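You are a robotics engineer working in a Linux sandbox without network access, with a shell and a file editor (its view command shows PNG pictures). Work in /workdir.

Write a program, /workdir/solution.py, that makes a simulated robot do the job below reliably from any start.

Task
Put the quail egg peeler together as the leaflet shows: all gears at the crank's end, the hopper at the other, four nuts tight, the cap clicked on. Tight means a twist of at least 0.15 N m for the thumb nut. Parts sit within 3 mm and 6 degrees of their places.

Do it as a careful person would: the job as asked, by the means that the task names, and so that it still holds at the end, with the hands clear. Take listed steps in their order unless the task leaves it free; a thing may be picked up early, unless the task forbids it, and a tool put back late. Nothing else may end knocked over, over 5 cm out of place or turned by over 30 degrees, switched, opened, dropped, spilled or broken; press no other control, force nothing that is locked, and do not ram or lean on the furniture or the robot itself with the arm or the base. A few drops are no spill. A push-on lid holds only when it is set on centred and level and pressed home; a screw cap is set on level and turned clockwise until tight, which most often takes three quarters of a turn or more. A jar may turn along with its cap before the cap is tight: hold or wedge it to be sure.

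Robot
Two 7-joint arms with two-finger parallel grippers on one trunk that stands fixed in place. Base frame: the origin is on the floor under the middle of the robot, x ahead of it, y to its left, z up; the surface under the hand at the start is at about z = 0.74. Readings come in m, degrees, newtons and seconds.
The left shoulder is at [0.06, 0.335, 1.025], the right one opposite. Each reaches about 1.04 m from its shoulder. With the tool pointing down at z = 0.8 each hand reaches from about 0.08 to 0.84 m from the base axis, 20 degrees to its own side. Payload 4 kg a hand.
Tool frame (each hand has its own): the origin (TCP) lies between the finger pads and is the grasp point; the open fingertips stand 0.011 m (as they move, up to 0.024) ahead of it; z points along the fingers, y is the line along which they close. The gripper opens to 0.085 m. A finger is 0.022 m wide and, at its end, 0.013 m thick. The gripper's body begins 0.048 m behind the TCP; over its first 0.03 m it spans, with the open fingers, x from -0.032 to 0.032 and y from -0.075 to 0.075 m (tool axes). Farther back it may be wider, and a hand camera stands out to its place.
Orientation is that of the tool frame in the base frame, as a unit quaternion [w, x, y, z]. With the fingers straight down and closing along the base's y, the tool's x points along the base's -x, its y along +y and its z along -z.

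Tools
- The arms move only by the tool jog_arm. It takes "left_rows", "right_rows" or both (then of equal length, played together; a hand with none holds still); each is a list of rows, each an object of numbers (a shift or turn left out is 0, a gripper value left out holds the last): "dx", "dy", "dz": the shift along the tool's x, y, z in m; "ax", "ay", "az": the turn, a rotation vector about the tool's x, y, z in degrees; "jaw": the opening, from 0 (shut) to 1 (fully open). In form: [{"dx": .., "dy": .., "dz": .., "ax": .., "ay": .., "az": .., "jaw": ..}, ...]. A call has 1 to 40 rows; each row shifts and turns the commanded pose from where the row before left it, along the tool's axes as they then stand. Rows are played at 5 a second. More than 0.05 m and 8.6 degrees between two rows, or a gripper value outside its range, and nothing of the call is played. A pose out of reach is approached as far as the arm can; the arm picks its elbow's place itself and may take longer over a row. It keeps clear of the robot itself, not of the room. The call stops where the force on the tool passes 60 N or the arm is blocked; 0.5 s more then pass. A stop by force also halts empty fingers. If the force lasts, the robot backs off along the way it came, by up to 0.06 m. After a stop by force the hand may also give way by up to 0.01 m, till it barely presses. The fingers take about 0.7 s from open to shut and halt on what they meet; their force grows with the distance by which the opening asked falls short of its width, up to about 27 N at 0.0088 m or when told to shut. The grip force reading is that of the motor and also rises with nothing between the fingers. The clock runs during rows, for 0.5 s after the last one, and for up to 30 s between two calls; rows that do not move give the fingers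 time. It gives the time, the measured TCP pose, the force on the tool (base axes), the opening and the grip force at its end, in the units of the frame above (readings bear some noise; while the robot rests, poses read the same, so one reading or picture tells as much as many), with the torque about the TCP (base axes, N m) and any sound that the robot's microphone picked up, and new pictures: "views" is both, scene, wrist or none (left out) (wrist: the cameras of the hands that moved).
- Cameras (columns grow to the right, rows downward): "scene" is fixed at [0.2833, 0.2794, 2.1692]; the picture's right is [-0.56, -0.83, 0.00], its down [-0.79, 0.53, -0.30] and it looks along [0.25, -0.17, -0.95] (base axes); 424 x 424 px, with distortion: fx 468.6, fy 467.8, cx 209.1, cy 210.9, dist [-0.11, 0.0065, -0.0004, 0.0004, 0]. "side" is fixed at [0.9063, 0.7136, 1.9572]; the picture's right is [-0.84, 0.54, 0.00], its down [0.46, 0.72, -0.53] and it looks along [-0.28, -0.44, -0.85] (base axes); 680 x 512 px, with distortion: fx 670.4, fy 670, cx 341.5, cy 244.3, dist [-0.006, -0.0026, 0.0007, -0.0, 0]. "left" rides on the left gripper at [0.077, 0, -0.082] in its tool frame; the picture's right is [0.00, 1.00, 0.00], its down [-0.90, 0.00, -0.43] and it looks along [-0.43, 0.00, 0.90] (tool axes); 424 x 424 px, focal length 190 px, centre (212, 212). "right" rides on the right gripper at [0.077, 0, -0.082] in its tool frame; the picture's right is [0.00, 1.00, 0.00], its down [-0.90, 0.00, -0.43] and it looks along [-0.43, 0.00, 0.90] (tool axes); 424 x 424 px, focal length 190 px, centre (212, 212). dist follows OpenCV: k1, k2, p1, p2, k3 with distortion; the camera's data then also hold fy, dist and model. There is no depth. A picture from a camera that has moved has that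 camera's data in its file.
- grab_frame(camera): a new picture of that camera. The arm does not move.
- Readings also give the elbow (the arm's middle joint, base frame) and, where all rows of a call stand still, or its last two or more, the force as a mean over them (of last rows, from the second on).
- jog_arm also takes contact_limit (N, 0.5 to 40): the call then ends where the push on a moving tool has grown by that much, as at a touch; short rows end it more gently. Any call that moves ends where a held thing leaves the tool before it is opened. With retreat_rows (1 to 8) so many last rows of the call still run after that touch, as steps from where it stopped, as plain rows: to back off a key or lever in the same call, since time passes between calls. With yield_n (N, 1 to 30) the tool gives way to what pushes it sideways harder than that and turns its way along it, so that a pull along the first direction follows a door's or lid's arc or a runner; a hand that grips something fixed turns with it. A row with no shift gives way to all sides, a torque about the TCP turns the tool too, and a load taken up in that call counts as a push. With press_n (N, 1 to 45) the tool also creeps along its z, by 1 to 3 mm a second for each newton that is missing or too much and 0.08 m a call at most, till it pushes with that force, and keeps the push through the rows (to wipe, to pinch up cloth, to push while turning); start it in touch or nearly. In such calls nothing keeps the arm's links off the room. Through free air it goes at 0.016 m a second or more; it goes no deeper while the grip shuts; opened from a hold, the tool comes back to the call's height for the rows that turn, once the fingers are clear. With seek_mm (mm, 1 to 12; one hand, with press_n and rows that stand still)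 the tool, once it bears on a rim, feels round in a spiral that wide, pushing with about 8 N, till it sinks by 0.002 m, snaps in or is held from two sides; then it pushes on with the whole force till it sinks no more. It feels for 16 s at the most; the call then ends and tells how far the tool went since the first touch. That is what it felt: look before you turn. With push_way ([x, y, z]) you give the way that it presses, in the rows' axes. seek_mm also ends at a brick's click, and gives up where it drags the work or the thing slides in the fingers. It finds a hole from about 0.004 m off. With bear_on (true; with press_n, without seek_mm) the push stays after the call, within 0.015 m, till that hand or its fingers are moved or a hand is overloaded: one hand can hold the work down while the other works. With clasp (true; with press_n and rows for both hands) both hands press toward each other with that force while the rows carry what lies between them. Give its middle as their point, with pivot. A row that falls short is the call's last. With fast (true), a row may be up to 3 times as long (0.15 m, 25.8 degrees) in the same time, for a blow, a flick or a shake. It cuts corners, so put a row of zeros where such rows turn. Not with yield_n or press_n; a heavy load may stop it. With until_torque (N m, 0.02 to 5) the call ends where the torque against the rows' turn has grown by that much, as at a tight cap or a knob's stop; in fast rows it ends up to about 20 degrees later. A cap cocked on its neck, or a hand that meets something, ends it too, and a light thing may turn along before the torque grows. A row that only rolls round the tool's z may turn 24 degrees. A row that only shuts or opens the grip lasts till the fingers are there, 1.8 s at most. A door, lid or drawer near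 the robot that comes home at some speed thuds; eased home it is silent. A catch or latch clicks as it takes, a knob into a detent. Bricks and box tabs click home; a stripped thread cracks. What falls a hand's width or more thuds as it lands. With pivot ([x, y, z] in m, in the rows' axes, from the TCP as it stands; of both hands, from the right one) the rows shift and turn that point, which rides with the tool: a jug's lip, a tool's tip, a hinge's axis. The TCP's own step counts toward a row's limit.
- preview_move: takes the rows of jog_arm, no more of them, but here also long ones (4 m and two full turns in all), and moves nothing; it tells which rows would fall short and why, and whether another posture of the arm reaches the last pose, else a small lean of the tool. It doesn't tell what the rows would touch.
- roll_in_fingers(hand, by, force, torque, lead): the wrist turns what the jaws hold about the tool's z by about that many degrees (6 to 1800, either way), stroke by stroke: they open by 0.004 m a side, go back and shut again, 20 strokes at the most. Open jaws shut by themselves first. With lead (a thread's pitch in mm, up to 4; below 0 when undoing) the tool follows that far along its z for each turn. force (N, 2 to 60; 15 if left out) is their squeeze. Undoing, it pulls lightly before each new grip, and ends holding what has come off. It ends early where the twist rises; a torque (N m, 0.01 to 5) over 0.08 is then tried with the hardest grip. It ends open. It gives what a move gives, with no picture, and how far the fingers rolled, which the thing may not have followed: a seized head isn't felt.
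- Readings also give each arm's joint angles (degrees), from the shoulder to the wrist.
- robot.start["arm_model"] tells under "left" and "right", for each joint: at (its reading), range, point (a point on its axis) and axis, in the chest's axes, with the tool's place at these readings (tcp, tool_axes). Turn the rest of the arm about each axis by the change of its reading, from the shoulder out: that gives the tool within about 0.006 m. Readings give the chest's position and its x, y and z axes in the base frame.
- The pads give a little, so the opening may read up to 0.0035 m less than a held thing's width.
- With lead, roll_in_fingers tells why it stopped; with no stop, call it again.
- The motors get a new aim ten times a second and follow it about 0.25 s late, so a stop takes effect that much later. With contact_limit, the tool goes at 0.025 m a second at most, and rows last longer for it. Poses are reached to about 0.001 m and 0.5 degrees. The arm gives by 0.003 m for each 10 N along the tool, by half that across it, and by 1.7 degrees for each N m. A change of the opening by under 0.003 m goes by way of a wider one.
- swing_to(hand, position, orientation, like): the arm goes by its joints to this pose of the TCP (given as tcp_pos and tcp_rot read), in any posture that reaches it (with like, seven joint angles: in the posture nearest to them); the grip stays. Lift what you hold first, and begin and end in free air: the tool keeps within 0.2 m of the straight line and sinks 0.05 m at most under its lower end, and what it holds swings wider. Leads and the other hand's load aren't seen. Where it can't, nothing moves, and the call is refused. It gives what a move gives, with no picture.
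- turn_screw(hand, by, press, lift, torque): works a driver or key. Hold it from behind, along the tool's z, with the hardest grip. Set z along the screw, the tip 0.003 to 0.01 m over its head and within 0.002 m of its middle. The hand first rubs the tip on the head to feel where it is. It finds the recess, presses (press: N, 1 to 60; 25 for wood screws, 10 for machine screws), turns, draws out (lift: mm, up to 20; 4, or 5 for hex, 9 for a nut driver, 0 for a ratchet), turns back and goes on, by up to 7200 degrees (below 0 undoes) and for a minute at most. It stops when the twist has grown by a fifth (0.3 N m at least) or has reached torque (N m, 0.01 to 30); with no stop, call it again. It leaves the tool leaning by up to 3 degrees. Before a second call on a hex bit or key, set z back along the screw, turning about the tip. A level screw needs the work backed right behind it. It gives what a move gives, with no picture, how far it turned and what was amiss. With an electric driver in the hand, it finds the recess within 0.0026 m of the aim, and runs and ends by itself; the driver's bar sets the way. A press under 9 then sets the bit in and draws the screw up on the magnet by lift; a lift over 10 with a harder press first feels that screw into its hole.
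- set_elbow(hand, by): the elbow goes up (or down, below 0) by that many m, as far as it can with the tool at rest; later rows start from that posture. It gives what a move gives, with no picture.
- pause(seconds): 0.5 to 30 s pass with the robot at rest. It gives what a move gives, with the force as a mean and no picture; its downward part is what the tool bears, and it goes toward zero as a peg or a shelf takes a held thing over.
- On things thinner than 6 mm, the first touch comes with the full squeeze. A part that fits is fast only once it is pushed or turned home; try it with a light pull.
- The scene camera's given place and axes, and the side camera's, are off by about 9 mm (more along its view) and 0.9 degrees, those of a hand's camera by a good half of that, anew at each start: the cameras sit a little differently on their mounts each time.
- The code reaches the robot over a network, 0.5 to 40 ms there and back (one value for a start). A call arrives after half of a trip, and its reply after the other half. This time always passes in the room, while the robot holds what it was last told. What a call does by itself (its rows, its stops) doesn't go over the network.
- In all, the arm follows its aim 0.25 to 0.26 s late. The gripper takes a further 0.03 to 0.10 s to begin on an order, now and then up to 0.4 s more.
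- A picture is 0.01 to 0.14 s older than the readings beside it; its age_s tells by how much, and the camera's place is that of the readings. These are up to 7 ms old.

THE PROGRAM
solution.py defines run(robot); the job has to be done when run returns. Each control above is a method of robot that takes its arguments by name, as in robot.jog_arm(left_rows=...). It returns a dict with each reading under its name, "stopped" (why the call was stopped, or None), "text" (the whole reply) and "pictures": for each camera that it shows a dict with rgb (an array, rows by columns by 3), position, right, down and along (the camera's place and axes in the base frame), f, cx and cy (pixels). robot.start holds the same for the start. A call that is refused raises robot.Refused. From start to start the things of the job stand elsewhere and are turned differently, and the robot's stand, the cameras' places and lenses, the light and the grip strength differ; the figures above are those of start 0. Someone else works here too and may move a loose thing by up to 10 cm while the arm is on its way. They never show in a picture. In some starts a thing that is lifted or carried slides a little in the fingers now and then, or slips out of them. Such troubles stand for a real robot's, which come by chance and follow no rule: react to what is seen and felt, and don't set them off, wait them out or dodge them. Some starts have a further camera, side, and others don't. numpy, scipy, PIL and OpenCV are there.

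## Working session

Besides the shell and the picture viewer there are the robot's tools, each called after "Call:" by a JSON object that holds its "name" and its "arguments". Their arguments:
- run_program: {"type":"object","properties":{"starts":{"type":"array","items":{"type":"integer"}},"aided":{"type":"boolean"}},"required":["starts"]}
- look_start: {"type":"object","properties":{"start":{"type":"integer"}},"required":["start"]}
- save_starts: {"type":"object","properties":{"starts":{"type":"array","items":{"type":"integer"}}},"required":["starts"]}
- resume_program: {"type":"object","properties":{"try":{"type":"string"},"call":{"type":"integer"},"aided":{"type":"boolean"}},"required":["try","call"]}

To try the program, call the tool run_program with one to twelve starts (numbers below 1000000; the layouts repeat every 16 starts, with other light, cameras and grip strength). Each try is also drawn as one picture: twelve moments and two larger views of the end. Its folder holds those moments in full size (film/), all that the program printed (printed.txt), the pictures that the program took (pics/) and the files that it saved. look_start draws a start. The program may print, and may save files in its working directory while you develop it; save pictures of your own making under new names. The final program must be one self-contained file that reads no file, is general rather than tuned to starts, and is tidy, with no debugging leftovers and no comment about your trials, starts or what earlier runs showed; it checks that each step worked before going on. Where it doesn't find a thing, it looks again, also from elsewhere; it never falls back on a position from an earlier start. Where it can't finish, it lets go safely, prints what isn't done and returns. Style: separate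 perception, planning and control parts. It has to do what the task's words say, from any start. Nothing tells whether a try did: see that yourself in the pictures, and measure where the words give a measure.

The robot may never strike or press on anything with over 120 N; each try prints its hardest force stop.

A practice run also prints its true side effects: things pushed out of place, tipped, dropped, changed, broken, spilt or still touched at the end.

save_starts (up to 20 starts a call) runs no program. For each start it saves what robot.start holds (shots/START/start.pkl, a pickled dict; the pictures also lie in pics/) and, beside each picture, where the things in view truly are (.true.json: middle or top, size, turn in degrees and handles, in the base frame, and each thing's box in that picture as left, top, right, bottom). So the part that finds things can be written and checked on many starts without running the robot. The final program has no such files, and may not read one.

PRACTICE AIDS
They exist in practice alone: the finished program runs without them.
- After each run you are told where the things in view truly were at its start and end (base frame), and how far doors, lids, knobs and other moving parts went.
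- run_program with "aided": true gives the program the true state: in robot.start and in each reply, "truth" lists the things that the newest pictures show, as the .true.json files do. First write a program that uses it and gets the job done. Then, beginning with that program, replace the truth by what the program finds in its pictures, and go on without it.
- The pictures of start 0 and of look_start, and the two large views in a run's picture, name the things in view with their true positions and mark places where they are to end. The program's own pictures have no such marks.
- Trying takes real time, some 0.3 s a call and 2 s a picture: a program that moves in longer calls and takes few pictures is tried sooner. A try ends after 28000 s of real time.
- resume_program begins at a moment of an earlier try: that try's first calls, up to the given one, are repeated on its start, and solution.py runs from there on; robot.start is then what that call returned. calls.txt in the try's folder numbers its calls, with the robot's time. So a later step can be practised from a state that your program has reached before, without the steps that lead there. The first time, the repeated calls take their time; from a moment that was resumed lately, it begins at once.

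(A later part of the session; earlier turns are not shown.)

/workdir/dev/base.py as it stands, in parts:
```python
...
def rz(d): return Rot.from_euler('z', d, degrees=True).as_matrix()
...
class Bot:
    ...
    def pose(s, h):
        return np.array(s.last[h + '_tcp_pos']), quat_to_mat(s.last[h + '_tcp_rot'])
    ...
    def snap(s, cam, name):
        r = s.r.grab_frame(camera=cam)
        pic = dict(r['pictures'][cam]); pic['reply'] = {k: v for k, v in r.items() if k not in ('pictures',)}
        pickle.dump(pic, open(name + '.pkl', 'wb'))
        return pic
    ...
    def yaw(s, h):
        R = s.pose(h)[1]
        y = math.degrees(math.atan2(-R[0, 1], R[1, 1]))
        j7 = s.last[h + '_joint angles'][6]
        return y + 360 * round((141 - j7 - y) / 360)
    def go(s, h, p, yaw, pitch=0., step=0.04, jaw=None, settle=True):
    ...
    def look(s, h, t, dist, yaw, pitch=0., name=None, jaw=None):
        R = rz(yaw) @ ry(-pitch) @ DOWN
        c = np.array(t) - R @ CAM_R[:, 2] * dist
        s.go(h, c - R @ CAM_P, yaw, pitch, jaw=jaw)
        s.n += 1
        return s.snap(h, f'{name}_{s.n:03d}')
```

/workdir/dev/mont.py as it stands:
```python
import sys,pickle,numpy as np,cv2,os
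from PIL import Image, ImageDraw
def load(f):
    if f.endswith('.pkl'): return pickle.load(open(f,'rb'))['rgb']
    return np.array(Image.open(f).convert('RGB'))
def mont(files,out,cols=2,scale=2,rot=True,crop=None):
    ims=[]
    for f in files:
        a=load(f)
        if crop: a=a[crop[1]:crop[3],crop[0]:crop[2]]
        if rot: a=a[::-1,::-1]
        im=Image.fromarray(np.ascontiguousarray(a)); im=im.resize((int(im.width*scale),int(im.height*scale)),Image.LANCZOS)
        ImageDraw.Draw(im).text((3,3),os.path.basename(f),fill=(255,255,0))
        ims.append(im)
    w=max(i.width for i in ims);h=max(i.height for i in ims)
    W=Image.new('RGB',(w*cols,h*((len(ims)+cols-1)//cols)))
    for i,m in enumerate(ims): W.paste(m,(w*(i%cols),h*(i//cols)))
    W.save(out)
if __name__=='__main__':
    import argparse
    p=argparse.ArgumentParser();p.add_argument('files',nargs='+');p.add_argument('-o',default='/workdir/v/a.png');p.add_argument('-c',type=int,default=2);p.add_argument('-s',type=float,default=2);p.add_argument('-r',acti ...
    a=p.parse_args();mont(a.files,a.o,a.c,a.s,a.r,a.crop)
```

View /workdir/v/b.png

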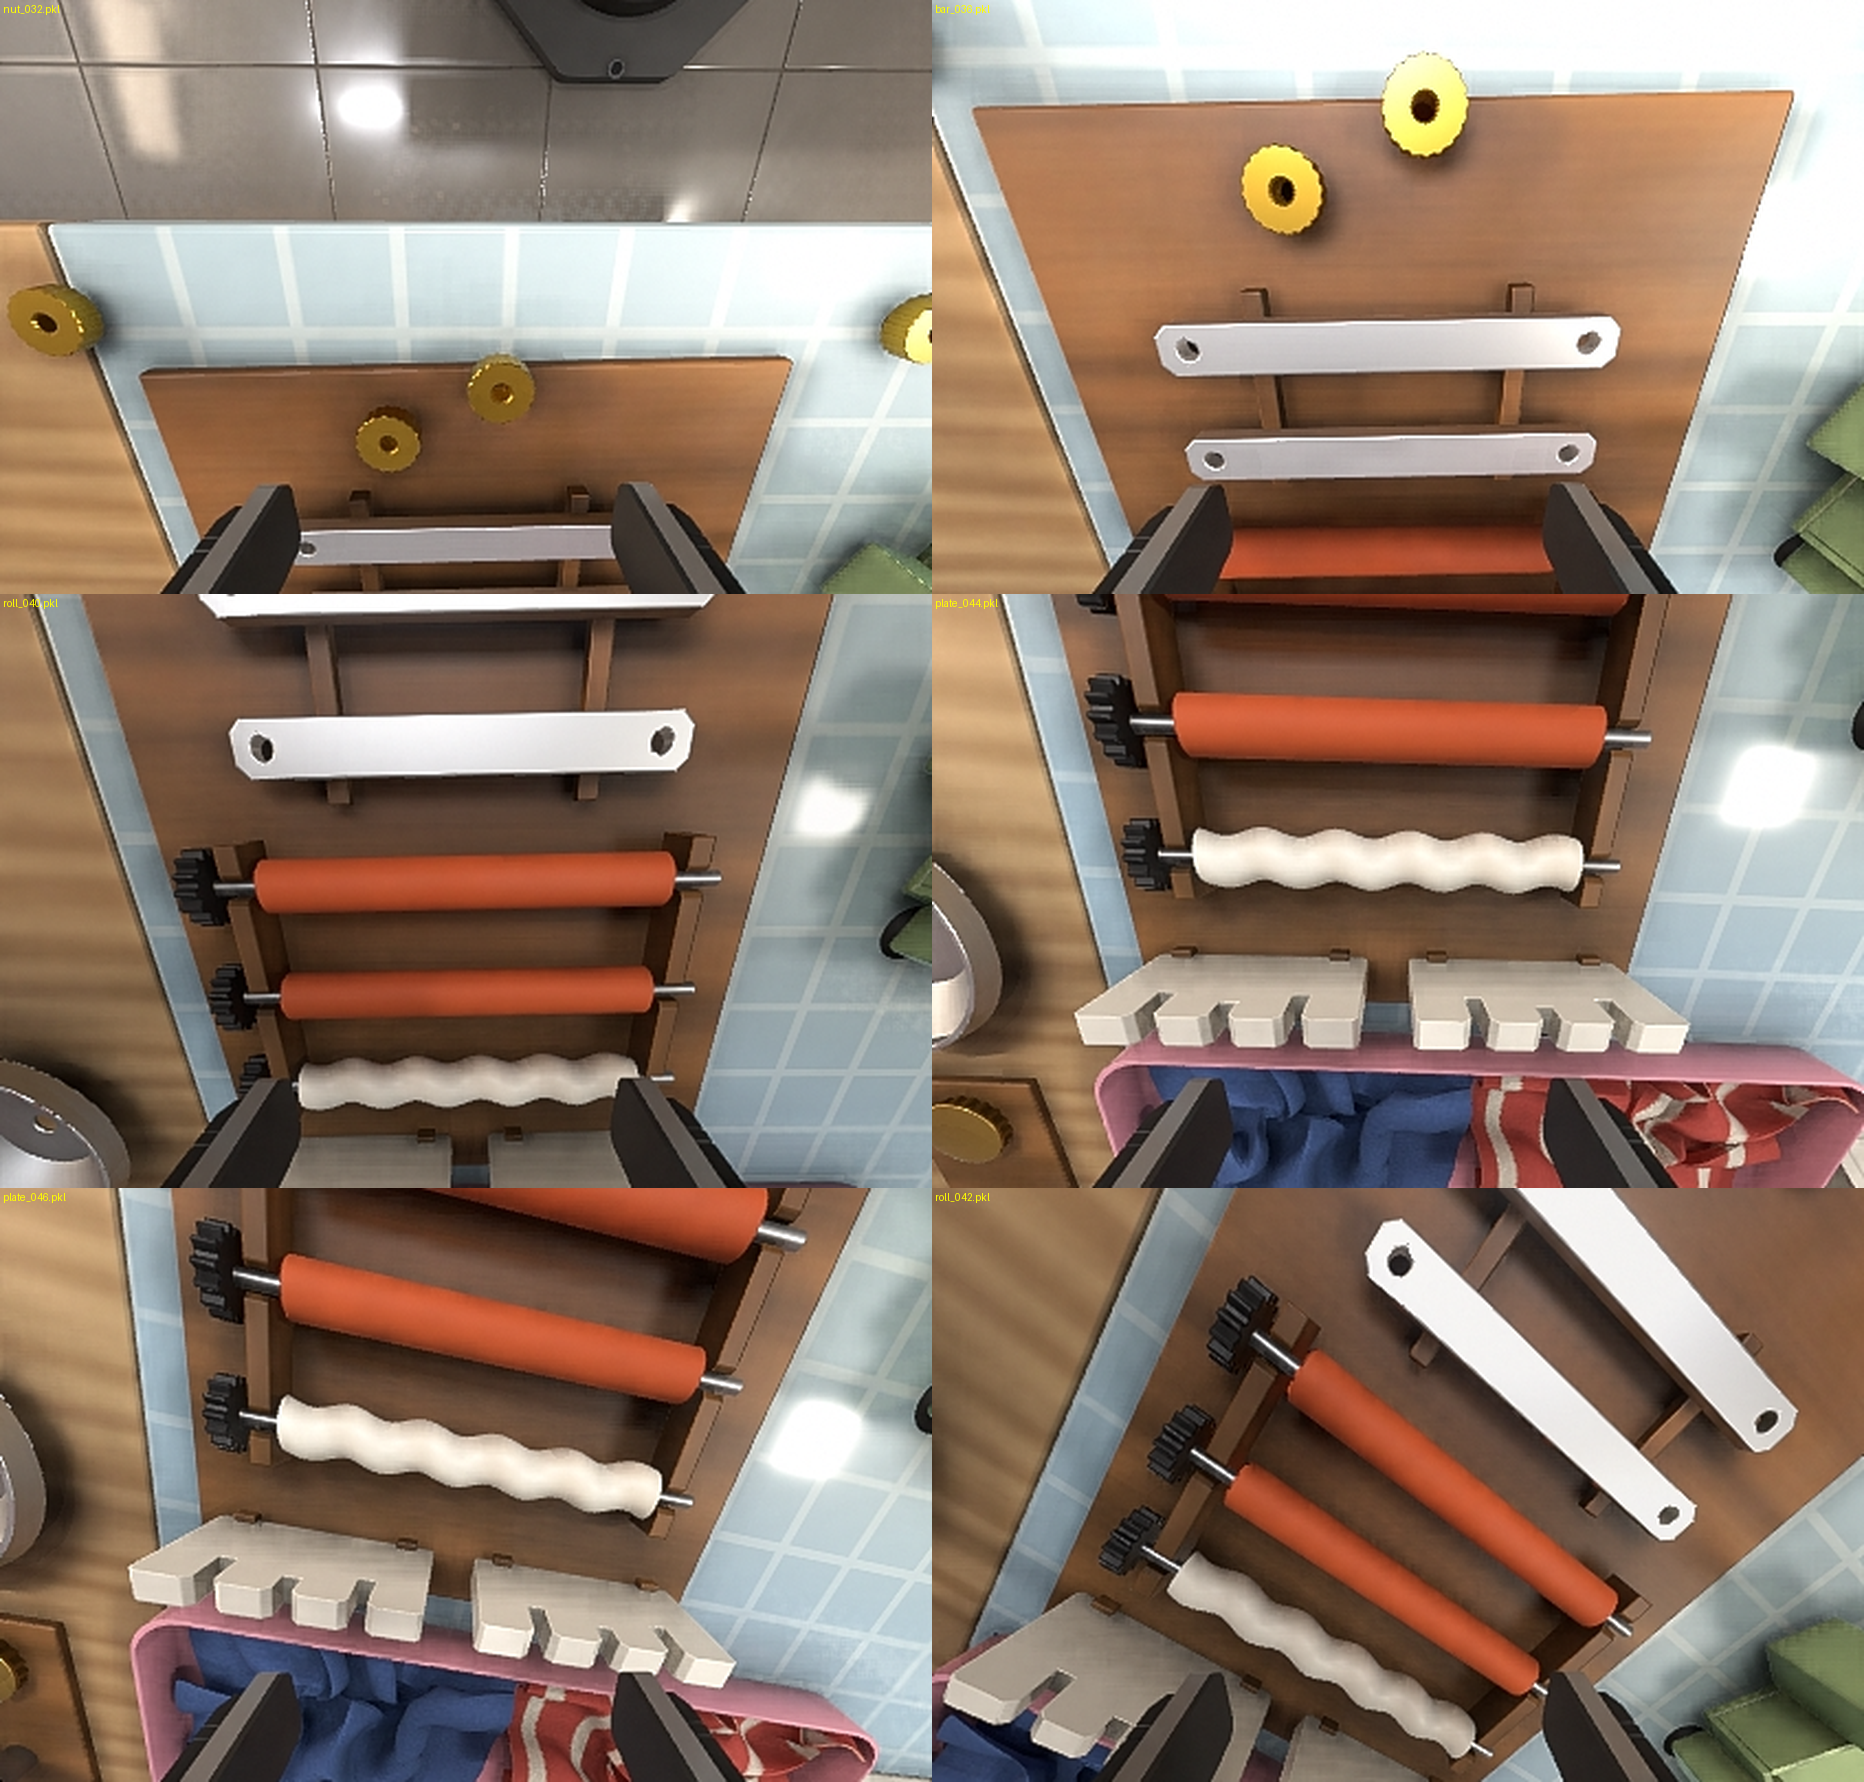

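```bash
cd /workdir && cat > dev/cal0.py <<'EOF'
import sys,glob,pickle,numpy as np,cv2
from scipy.spatial.transform import Rotation as Rot
from scipy.optimize import least_squares
def load(f):
    p=pickle.load(open(f,'rb')); p['name']=f.split('/')[-1][:-4]
    R=np.c_[p['right'],p['down'],p['along']]; u,_,vt=np.linalg.svd(R); p['R']=u@vt; p['c']=np.array(p['position'])
    return p
def cam(p,x):
    return p['c']+p['R']@x[:3], p['R']@Rot.from_rotvec(x[3:6]).as_matrix()
def proj(p,x,P):
    c,R=cam(p,x); q=(P-c)@R
    f=p['f']*(1+(x[6] if len(x)>6 else 0)); o=x[7:9] if len(x)>7 else 0
    return q[...,:2]/q[...,2:]*f+np.array([p['cx'],p['cy']])+o
def back(p,x,uv,z):
    c,R=cam(p,x); f=p['f']*(1+(x[6] if len(x)>6 else 0)); o=x[7:9] if len(x)>7 else 0
    r=np.c_[(uv-[p['cx'],p['cy']]-o)/f,np.ones(len(uv))]@R.T
    return c+r*((z-c[2])/r[:,2])[:,None]
def rect(p,x,z,x0,y0,n,res):
    g=np.mgrid[0:n,0:n]; P=np.stack([x0+g[1]*res,y0+g[0]*res,np.full((n,n),z)],-1)
    uv=proj(p,x,P).astype(np.float32)
    ok=(uv[...,0]>2)&(uv[...,0]<421)&(uv[...,1]>2)&(uv[...,1]<245)&((P-p['c'])@p['R'][:,2]>0.03)
    return cv2.remap(p['rgb'],uv[...,0],uv[...,1],cv2.INTER_CUBIC),ok
def calibrate(V,x0,y0,n,res=0.0008,nx=6):
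    x=np.zeros(nx); z=0.74
    for it,rad in enumerate((16,4,2)):
        I=[rect(p,x,z,x0,y0,n,res) for p in V]
        G=[cv2.GaussianBlur(i[0][...,0].astype(np.float32),(0,0),1.0) for i in I]
        OK=[]
        for im,ok in I:
            h=cv2.cvtColor(im,cv2.COLOR_RGB2HSV); blue=(im[...,2].astype(int)>im[...,0])&(im[...,0]>70)&(im[...,0]<240)&(im[...,2].astype(int)>im[...,1]-12)&(h[...,1]<90)
            OK.append(cv2.erode((ok&blue).astype(np.uint8),np.ones((23,23))))
        M=[];w=11
        for a in range(len(V)):
            pts=cv2.goodFeaturesToTrack(G[a],60,0.05,20,mask=OK[a],blockSize=7)
            if pts is None: continue
            for u,v in pts[:,0].astype(int):
                if min(u,v)<w+rad+2 or max(u,v)>=n-w-rad-2: continue
                for b in range(len(V)):
                    if b==a or not OK[b][v,u]: continue
                    r=cv2.matchTemplate(G[b][v-w-rad:v+w+rad+1,u-w-rad:u+w+rad+1],G[a][v-w:v+w+1,u-w:u+w+1],cv2.TM_CCOEFF_NORMED)
                    j,i=np.unravel_index(r.argmax(),r.shape)
                    if r[j,i]<.9 or min(i,j)==0 or max(i,j)==2*rad: continue
                    di=.5*(r[j,i-1]-r[j,i+1])/(r[j,i-1]-2*r[j,i]+r[j,i+1]); dj=.5*(r[j-1,i]-r[j+1,i])/(r[j-1,i]-2*r[j,i]+r[j+1,i])
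                    A=np.array([x0+u*res,y0+v*res,z]);B=A+res*np.array([i+di-rad,j+dj-rad,0])
                    M.append((a,b,*proj(V[a],x,A),*proj(V[b],x,B)))
        M=np.array(M)
        def f(q):
            A=np.zeros((len(M),3));B=A.copy()
            for k,p in enumerate(V):
                m=M[:,0]==k;A[m]=back(p,q[1:],M[m,2:4],q[0]);m=M[:,1]==k;B[m]=back(p,q[1:],M[m,4:6],q[0])
            return (A-B)[:,:2].ravel()*1000
        s=least_squares(f,np.r_[z,x],loss='soft_l1',f_scale=.2,x_scale='jac');z=s.x[0];x=s.x[1:]
        print(len(M),'z',round(z,5),(x[:3]*1000).round(2),np.degrees(x[3:6]).round(3),x[6:].round(4),'med',np.median(np.abs(s.fun)).round(3))
    return x
if __name__=='__main__':
    V=[load(f) for f in sorted(glob.glob('runs/004_start0/*.pkl')) if f.split('/')[-1][:4] in('hous','gear','hopp','hood')]
    for nx in (6,7,9):
        x=calibrate(V,0.42,-0.2,850,nx=nx)
    p=V[0];r=p['reply'];q=r['left_tcp_rot'];T=Rot.from_quat(q[1:]+q[:1]).as_matrix()
    for p in V[:8]:
        r=p['reply'];q=r['left_tcp_rot'];T=Rot.from_quat(q[1:]+q[:1]).as_matrix()
        print((T.T@(p['c']-r['left_tcp_pos'])).round(4),(T.T@p['R']).round(4).T.ravel())
EOF
time python3 dev/cal0.py
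```

```text
3341 z 0.74005 [-0.42 -0.75 -2.74] [ 0.001  0.247 -0.002] [] med 0.221
3245 z 0.74005 [-0.42 -0.75 -2.72] [ 0.002  0.248 -0.011] [] med 0.206
2962 z 0.74007 [-0.41 -0.74 -2.72] [ 0.001  0.247 -0.009] [] med 0.191
3341 z 0.74005 [-0.42 -0.76 -2.76] [ 0.001  0.247 -0.002] [0.0001] med 0.221
3225 z 0.74003 [-0.41 -0.75 -2.76] [ 0.001  0.246 -0.01 ] [0.0003] med 0.205
2963 z 0.74004 [-0.41 -0.77 -2.79] [-0.002  0.246 -0.009] [0.0004] med 0.193
3341 z 0.73997 [-0.68 -1.07 -2.32] [ 0.057  0.213 -0.004] [-0.001  -0.3483 -0.4128] med 0.216
3229 z 0.73995 [-0.67 -1.12 -2.28] [ 0.054  0.212 -0.014] [-0.0011 -0.3513 -0.4306] med 0.199
2973 z 0.73997 [-0.65 -1.06 -2.36] [ 0.051  0.211 -0.011] [-0.0008 -0.3466 -0.3853] med 0.187
Traceback (most recent call last):
  File "/workdir/dev/cal0.py", line 59, in <module>
    p=V[0];r=p['reply'];q=r['left_tcp_rot'];T=Rot.from_quat(q[1:]+q[:1]).as_matrix()
                          ~^^^^^^^^^^^^^^^^
KeyError: 'left_tcp_rot'

real	1m3.500s
user	1m5.619s
sys	0m5.533s
```

```bash
cd /workdir && python3 - <<'EOF'
s=open('dev/base.py').read()
s=s.replace("return y + 360 * round((141 - j7 - y) / 360)","return y + 360 * round(((141 - j7 if h == 'left' else j7 - 141) - y) / 360)")
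s=s.replace("pic['reply'] = {k: v for k, v in r.items() if k not in ('pictures',)}","pic['reply'] = {k: v for k, v in s.last.items() if k not in ('pictures',)}")
open('dev/base.py','w').write(s)
EOF
cat > dev/e3.py <<'EOF'
def run(robot):
    b = Bot(robot)
    b.go('right', [0.35, -0.5, 1.0], -20)
    H = np.array([0.623, 0.045, 0.0]); RH = rz(-112)
    def at(x, y, z): return H + RH @ np.array([x, y, z])
    def shot(h, p, yaw, pitch, name, safe=0.92):
        p0 = b.pose(h)[0]
        b.go(h, [p0[0], p0[1], safe], b.yaw(h), 0); b.go(h, [p[0], p[1], safe], yaw, pitch, jaw=0.0); b.go(h, p, yaw, pitch)
        b.n += 1; b.snap(h, f'{name}_{b.n:03d}')
    # fingers inside the tub
    shot('left', at(0.0, 0, 0.785), 68, 0, 'hin')
    shot('left', at(-0.034, 0, 0.785), 248, 0, 'hin')
    shot('left', at(0.04, 0.0, 0.80), 158, 0, 'hin')
    shot('left', at(0.04, 0.02, 0.83), 158, 30, 'hin')
    shot('left', at(-0.06, 0.02, 0.83), 158, 30, 'hin')
    shot('left', at(-0.02, 0.10, 0.81), -22, 35, 'hin')
    shot('left', at(-0.02, -0.10, 0.84), -22, 45, 'hin')
    shot('left', at(0.12, -0.05, 0.86), -22, 45, 'hin')
    shot('left', [0.575, 0.27, 0.80], -10, 45, 'gear')
    shot('left', [0.42, 0.40, 0.80], 10, 45, 'crank')
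    shot('left', [0.66, 0.24, 0.84], 0, 45, 'hopper')
    shot('left', [0.72, 0.29, 0.86], 70, 45, 'hood')
    shot('left', [0.66, 0.223, 0.83], 0, 0, 'cap')
    b.go('left', [0.6, 0.3, 1.0], 20)
    b.go('left', [0.35, 0.5, 1.0], 20)
    b.go('right', [0.5, -0.25, 0.95], -20)
    for name, t, d, ys in (('nut', [0.48, -0.26, 0.755], 0.16, (-20, -90, -180, -270)), ('bar', [0.564, -0.256, 0.76], 0.16, (-270, -180, -90, -20)), ('roll', [0.678, -0.256, 0.77], 0.17, (-20, -90, -180, -270)), ('plate', [0.76, -0.25, 0.80], 0.16, (-270, -180, -90, -20))):
        for yaw in ys:
            b.look('right', t, d, yaw, 0, name, jaw=1.)
    shot('right', [0.76, -0.19, 0.84], 0, 40, 'plate')
    shot('right', [0.76, -0.31, 0.84], 0, 40, 'plate')
    shot('right', [0.66, -0.35, 0.81], 0, 40, 'roll')
    shot('right', [0.66, -0.17, 0.81], 0, 40, 'roll')
    shot('right', [0.50, -0.28, 0.80], 0, 40, 'nut')
    b.go('right', [0.5, -0.25, 0.95], -20)
    for yaw in (-22, -112, -202, -292):
        b.look('right', at(0, 0, 0.79), 0.23, yaw, 0, 'hous', jaw=1.)
    for yaw in (-292, -202, -112):
        b.look('right', at(0, 0, 0.79), 0.25, yaw, -20, 'hous', jaw=1.)
EOF
cat dev/base.py dev/e3.py > solution.py
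```

```text
(no output)
```

Call:
{"name": "run_program", "arguments": {"starts": [0]}}

```text
start 0: the program ran to its end; ended at 203 s after 123 calls; force stops 0; side effects: none; picture: runs/005_start0/film.png
truly, at the start (base frame, m): peeler housing middle [0.623, 0.045, 0.806], turned -112.0 degrees; shell basket middle [0.583, 0.376, 0.765], turned -90.0 degrees; bearing plate middle [0.778, -0.189, 0.781], turned -89.0 degrees; clamp bar middle [0.542, -0.256, 0.76], turned -89.0 degrees; bearing plate middle [0.781, -0.313, 0.781], turned -89.0 degrees; clamp bar middle [0.586, -0.255, 0.76], turned -89.0 degrees; rubber roller middle [0.632, -0.257, 0.766], turned -89.0 degrees; rubber roller middle [0.678, -0.256, 0.766], turned -89.0 degrees; feed worm middle [0.724, -0.255, 0.766], turned -89.0 degrees; peeler hood middle [0.725, 0.376, 0.782], turned -90.0 degrees; egg hopper middle [0.74, 0.245, 0.771], turned -90.0 degrees; crown gear middle [0.64, 0.245, 0.772], turned -90.0 degrees; crank middle [0.462, 0.405, 0.767], turned -45.0 degrees; thumb nut middle [0.454, -0.09, 0.747], turned 12.0 degrees; thumb nut middle [0.474, -0.246, 0.755], turned -160.0 degrees; thumb nut middle [0.495, -0.287, 0.755], turned -89.0 degrees
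truly, at the end (base frame, m): peeler housing middle [0.623, 0.045, 0.806], turned -112.0 degrees; shell basket middle [0.583, 0.376, 0.765], turned -90.0 degrees; bearing plate middle [0.778, -0.189, 0.781], turned -89.0 degrees; clamp bar middle [0.542, -0.256, 0.76], turned -89.0 degrees; bearing plate middle [0.781, -0.313, 0.781], turned -89.0 degrees; clamp bar middle [0.586, -0.255, 0.76], turned -89.0 degrees; rubber roller middle [0.632, -0.257, 0.766], turned -89.0 degrees; rubber roller middle [0.678, -0.256, 0.766], turned -89.0 degrees; feed worm middle [0.724, -0.255, 0.766], turned -89.0 degrees; peeler hood middle [0.725, 0.376, 0.782], turned -90.0 degrees; egg hopper middle [0.74, 0.245, 0.771], turned -90.0 degrees; crown gear middle [0.64, 0.245, 0.772], turned -90.0 degrees; crank middle [0.462, 0.405, 0.767], turned -45.0 degrees; thumb nut middle [0.454, -0.09, 0.747], turned 12.0 degrees; thumb nut middle [0.474, -0.246, 0.755], turned -160.0 degrees; thumb nut middle [0.495, -0.287, 0.755], turned -89.0 degrees
miss left [0.627 0.    0.92 ] 158 30 (array([-11.76,   4.88,  -0.5 ]), array([ -6.72, -16.99,  -0.19])) [29.7, 70.0, 1.4, 10.2, -2.8, 111.5, -7.7]
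miss left [0.627 0.    0.83 ] 158 30 (array([-11.36,   4.58,  86.1 ]), array([ -6.41, -16.58,  -0.22])) [29.7, 72.5, 1.5, 5.2, -2.9, 114.5, -7.8]
miss left [0.664 0.093 0.92 ] 158 30 (array([-28.92, -53.14,  -0.5 ]), array([ -6.98, -16.71,   0.02])) [26.2, 72.7, 1.5, 3.9, -2.6, 115.3, -4.5]
miss left [0.664 0.093 0.83 ] 158 30 (array([-29.22, -53.14,  89.7 ]), array([ -6.95, -16.6 ,   0.03])) [26.2, 72.7, 1.5, 3.9, -2.6, 115.3, -4.5]
miss left [0.723 0.026 0.92 ] -22 35 (array([-69.61,  10.92,   0.1 ]), array([-25.94,  10.73, 138.14])) [32.2, 73.7, 3.6, 2.4, 10.5, 113.0, 32.0]
miss left [0.723 0.027 0.92 ] -21.91336168598902 0 (array([  0. ,   0.4, -11. ]), array([-1.48, -3.45, -0.23])) [23.2, 73.5, -36.9, 5.3, 36.2, 98.4, 175.6]
miss left [0.42 0.4  0.92] 10 45 (array([ 28.6, -24.7,   0.5]), array([ 0.12,  8.49, -3.66])) [57.7, 51.1, 111.3, 145.0, 89.7, -67.3, 96.7]
miss left [0.42 0.4  0.8 ] 10 45 (array([ 28.6, -24.5, 119.3]), array([ 0.17,  8.6 , -3.51])) [52.8, 62.1, 118.7, 144.9, 91.6, -82.7, 95.9]
miss right [ 0.76  -0.189  0.92 ] 0.17600925567601425 0 (array([ 0.2, -0.1, -3.3]), array([ 0.35, -1.72,  0.05])) [11.2, 70.7, 0.2, 7.8, -0.1, 99.8, 168.9]
miss right [0.631 0.064 0.935] -292 -20 (array([-10.01, -24.94, -12.15]), array([ 1.153e+01, -4.900e+00, -1.000e-02])) [34.6, 70.5, -8.6, 7.9, 12.6, 107.8, -146.8]
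```

```bash
cd /workdir/runs/005_start0; python3 ../../dev/mont.py hin_00[1-4].pkl -c 2 -s 2.3 --crop 0 0 424 330
```

```text
(no output)
```

View /workdir/v/a.png

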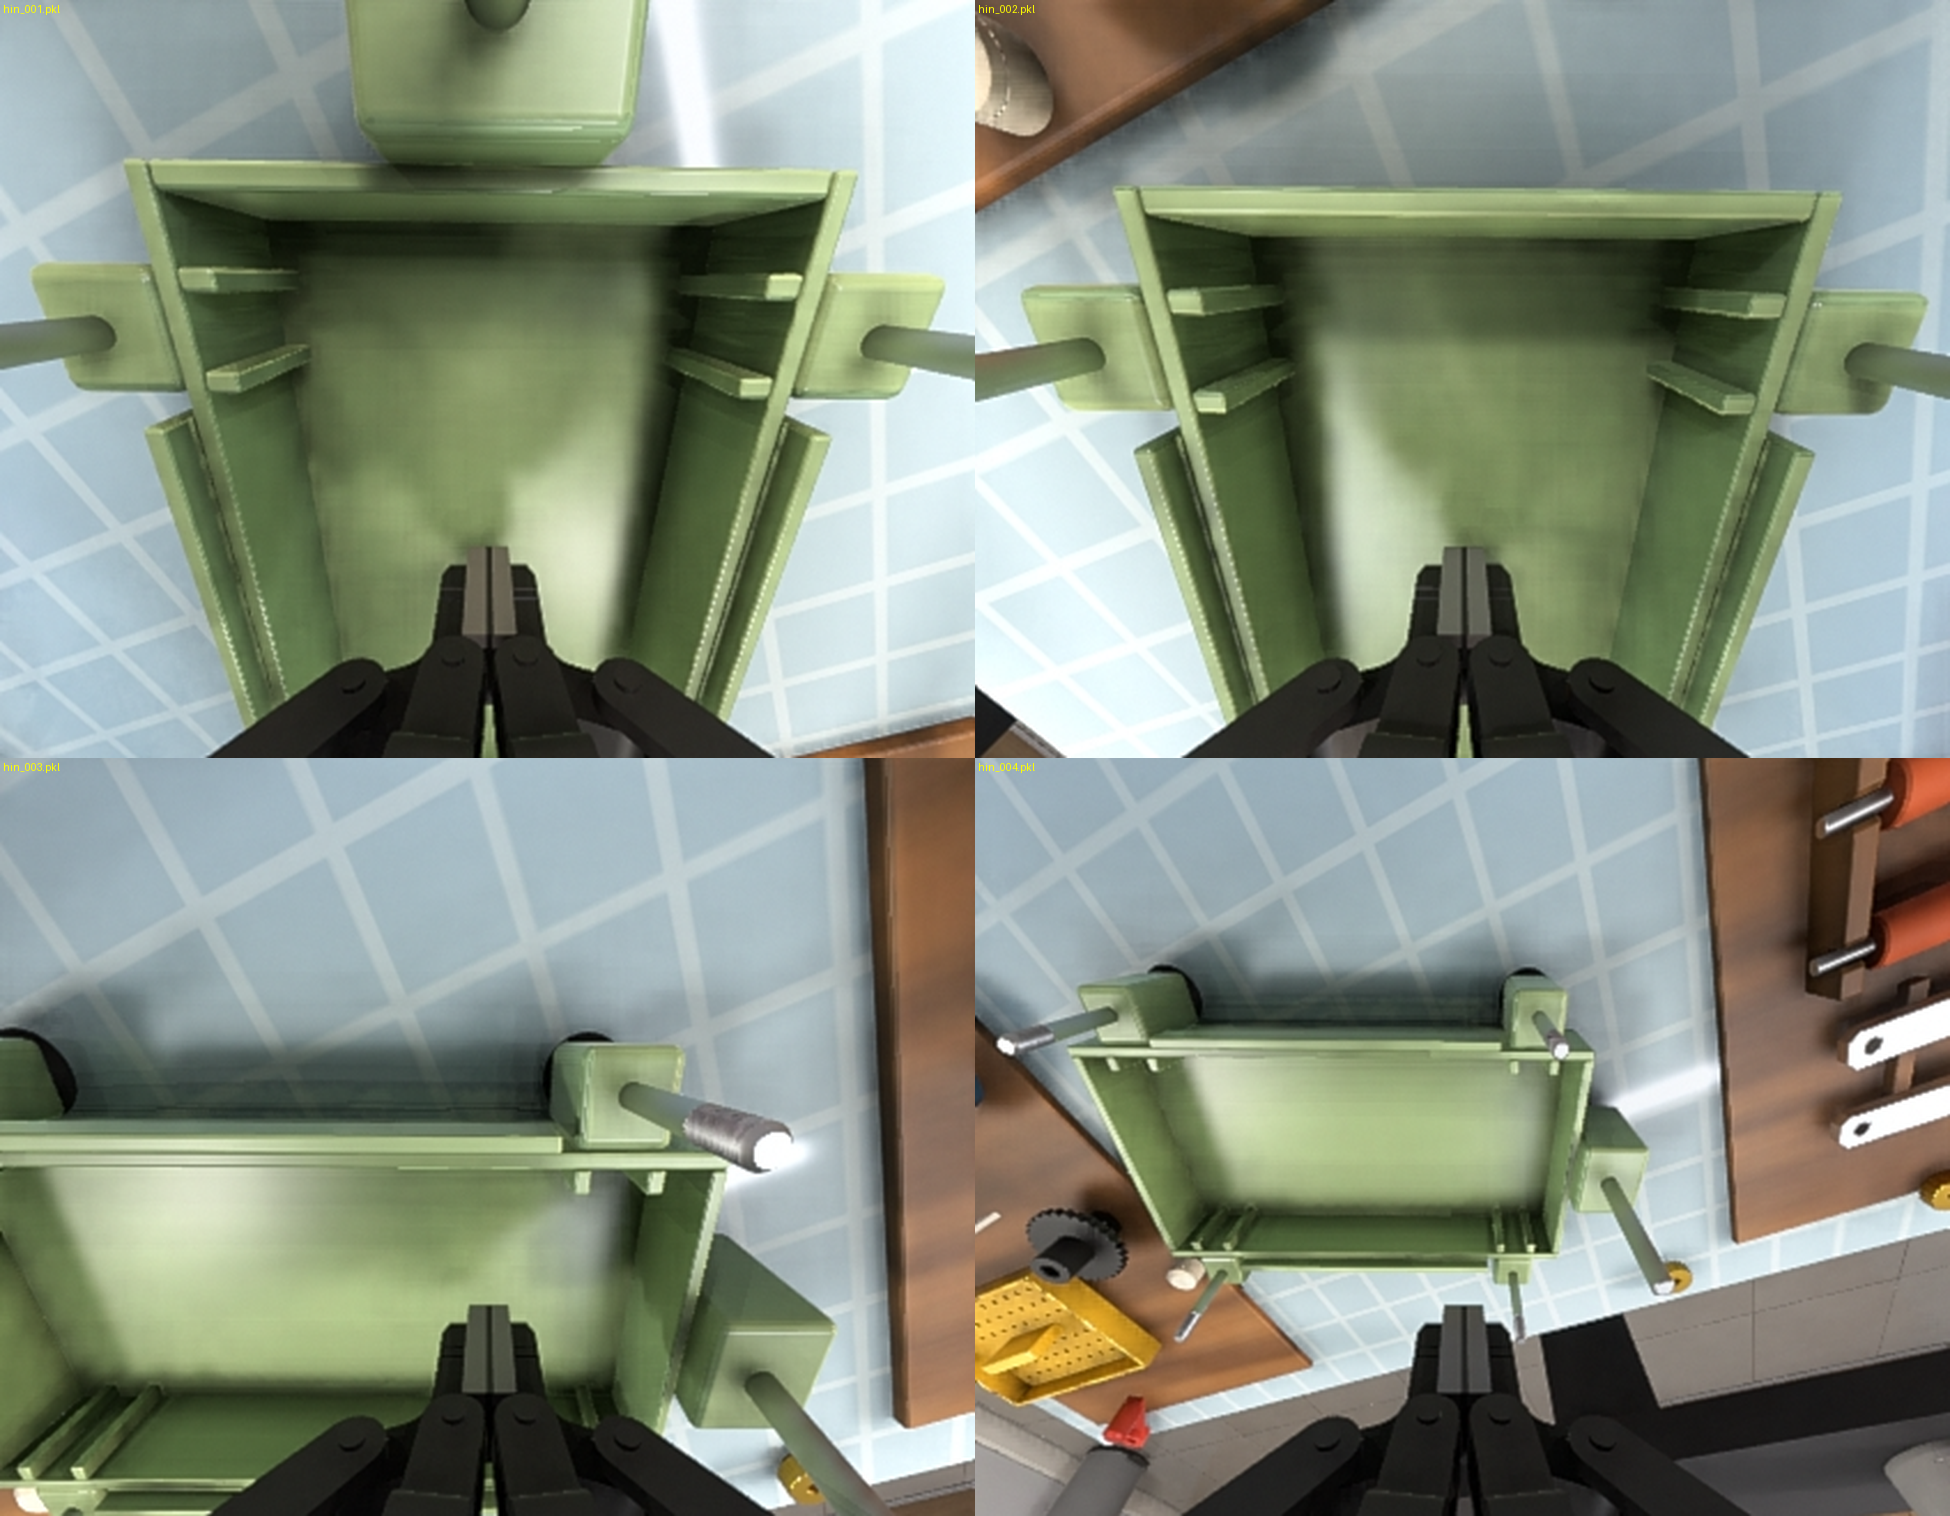

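```bash
cd /workdir/runs/005_start0; ls *.pkl | tr '\n' ' '; python3 ../../dev/mont.py hin_007.pkl hin_008.pkl gear_009.pkl hopper_011.pkl hood_012.pkl cap_013.pkl -c 2 -s 2.3 --crop 0 0 424 280 -r
```

```text
bar_018.pkl bar_019.pkl bar_020.pkl bar_021.pkl cap_013.pkl crank_010.pkl gear_009.pkl hin_001.pkl hin_002.pkl hin_003.pkl hin_004.pkl hin_005.pkl hin_006.pkl hin_007.pkl hin_008.pkl hood_012.pkl hopper_011.pkl hous_035.pkl hous_036.pkl hous_037.pkl hous_038.pkl hous_039.pkl hous_040.pkl hous_041.pkl nut_014.pkl nut_015.pkl nut_016.pkl nut_017.pkl nut_034.pkl plate_026.pkl plate_027.pkl plate_028.pkl plate_029.pkl plate_030.pkl plate_031.pkl roll_022.pkl roll_023.pkl roll_024.pkl roll_025.pkl roll_032.pkl roll_033.pkl 
```

View /workdir/v/a.png

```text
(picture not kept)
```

```bash
cd /workdir/runs/005_start0; python3 ../../dev/mont.py plate_030.pkl plate_028.pkl roll_032.pkl roll_033.pkl nut_034.pkl roll_023.pkl -c 2 -s 2.3 --crop 0 0 424 280 -r -o /workdir/v/b.png
```

```text
(no output)
```

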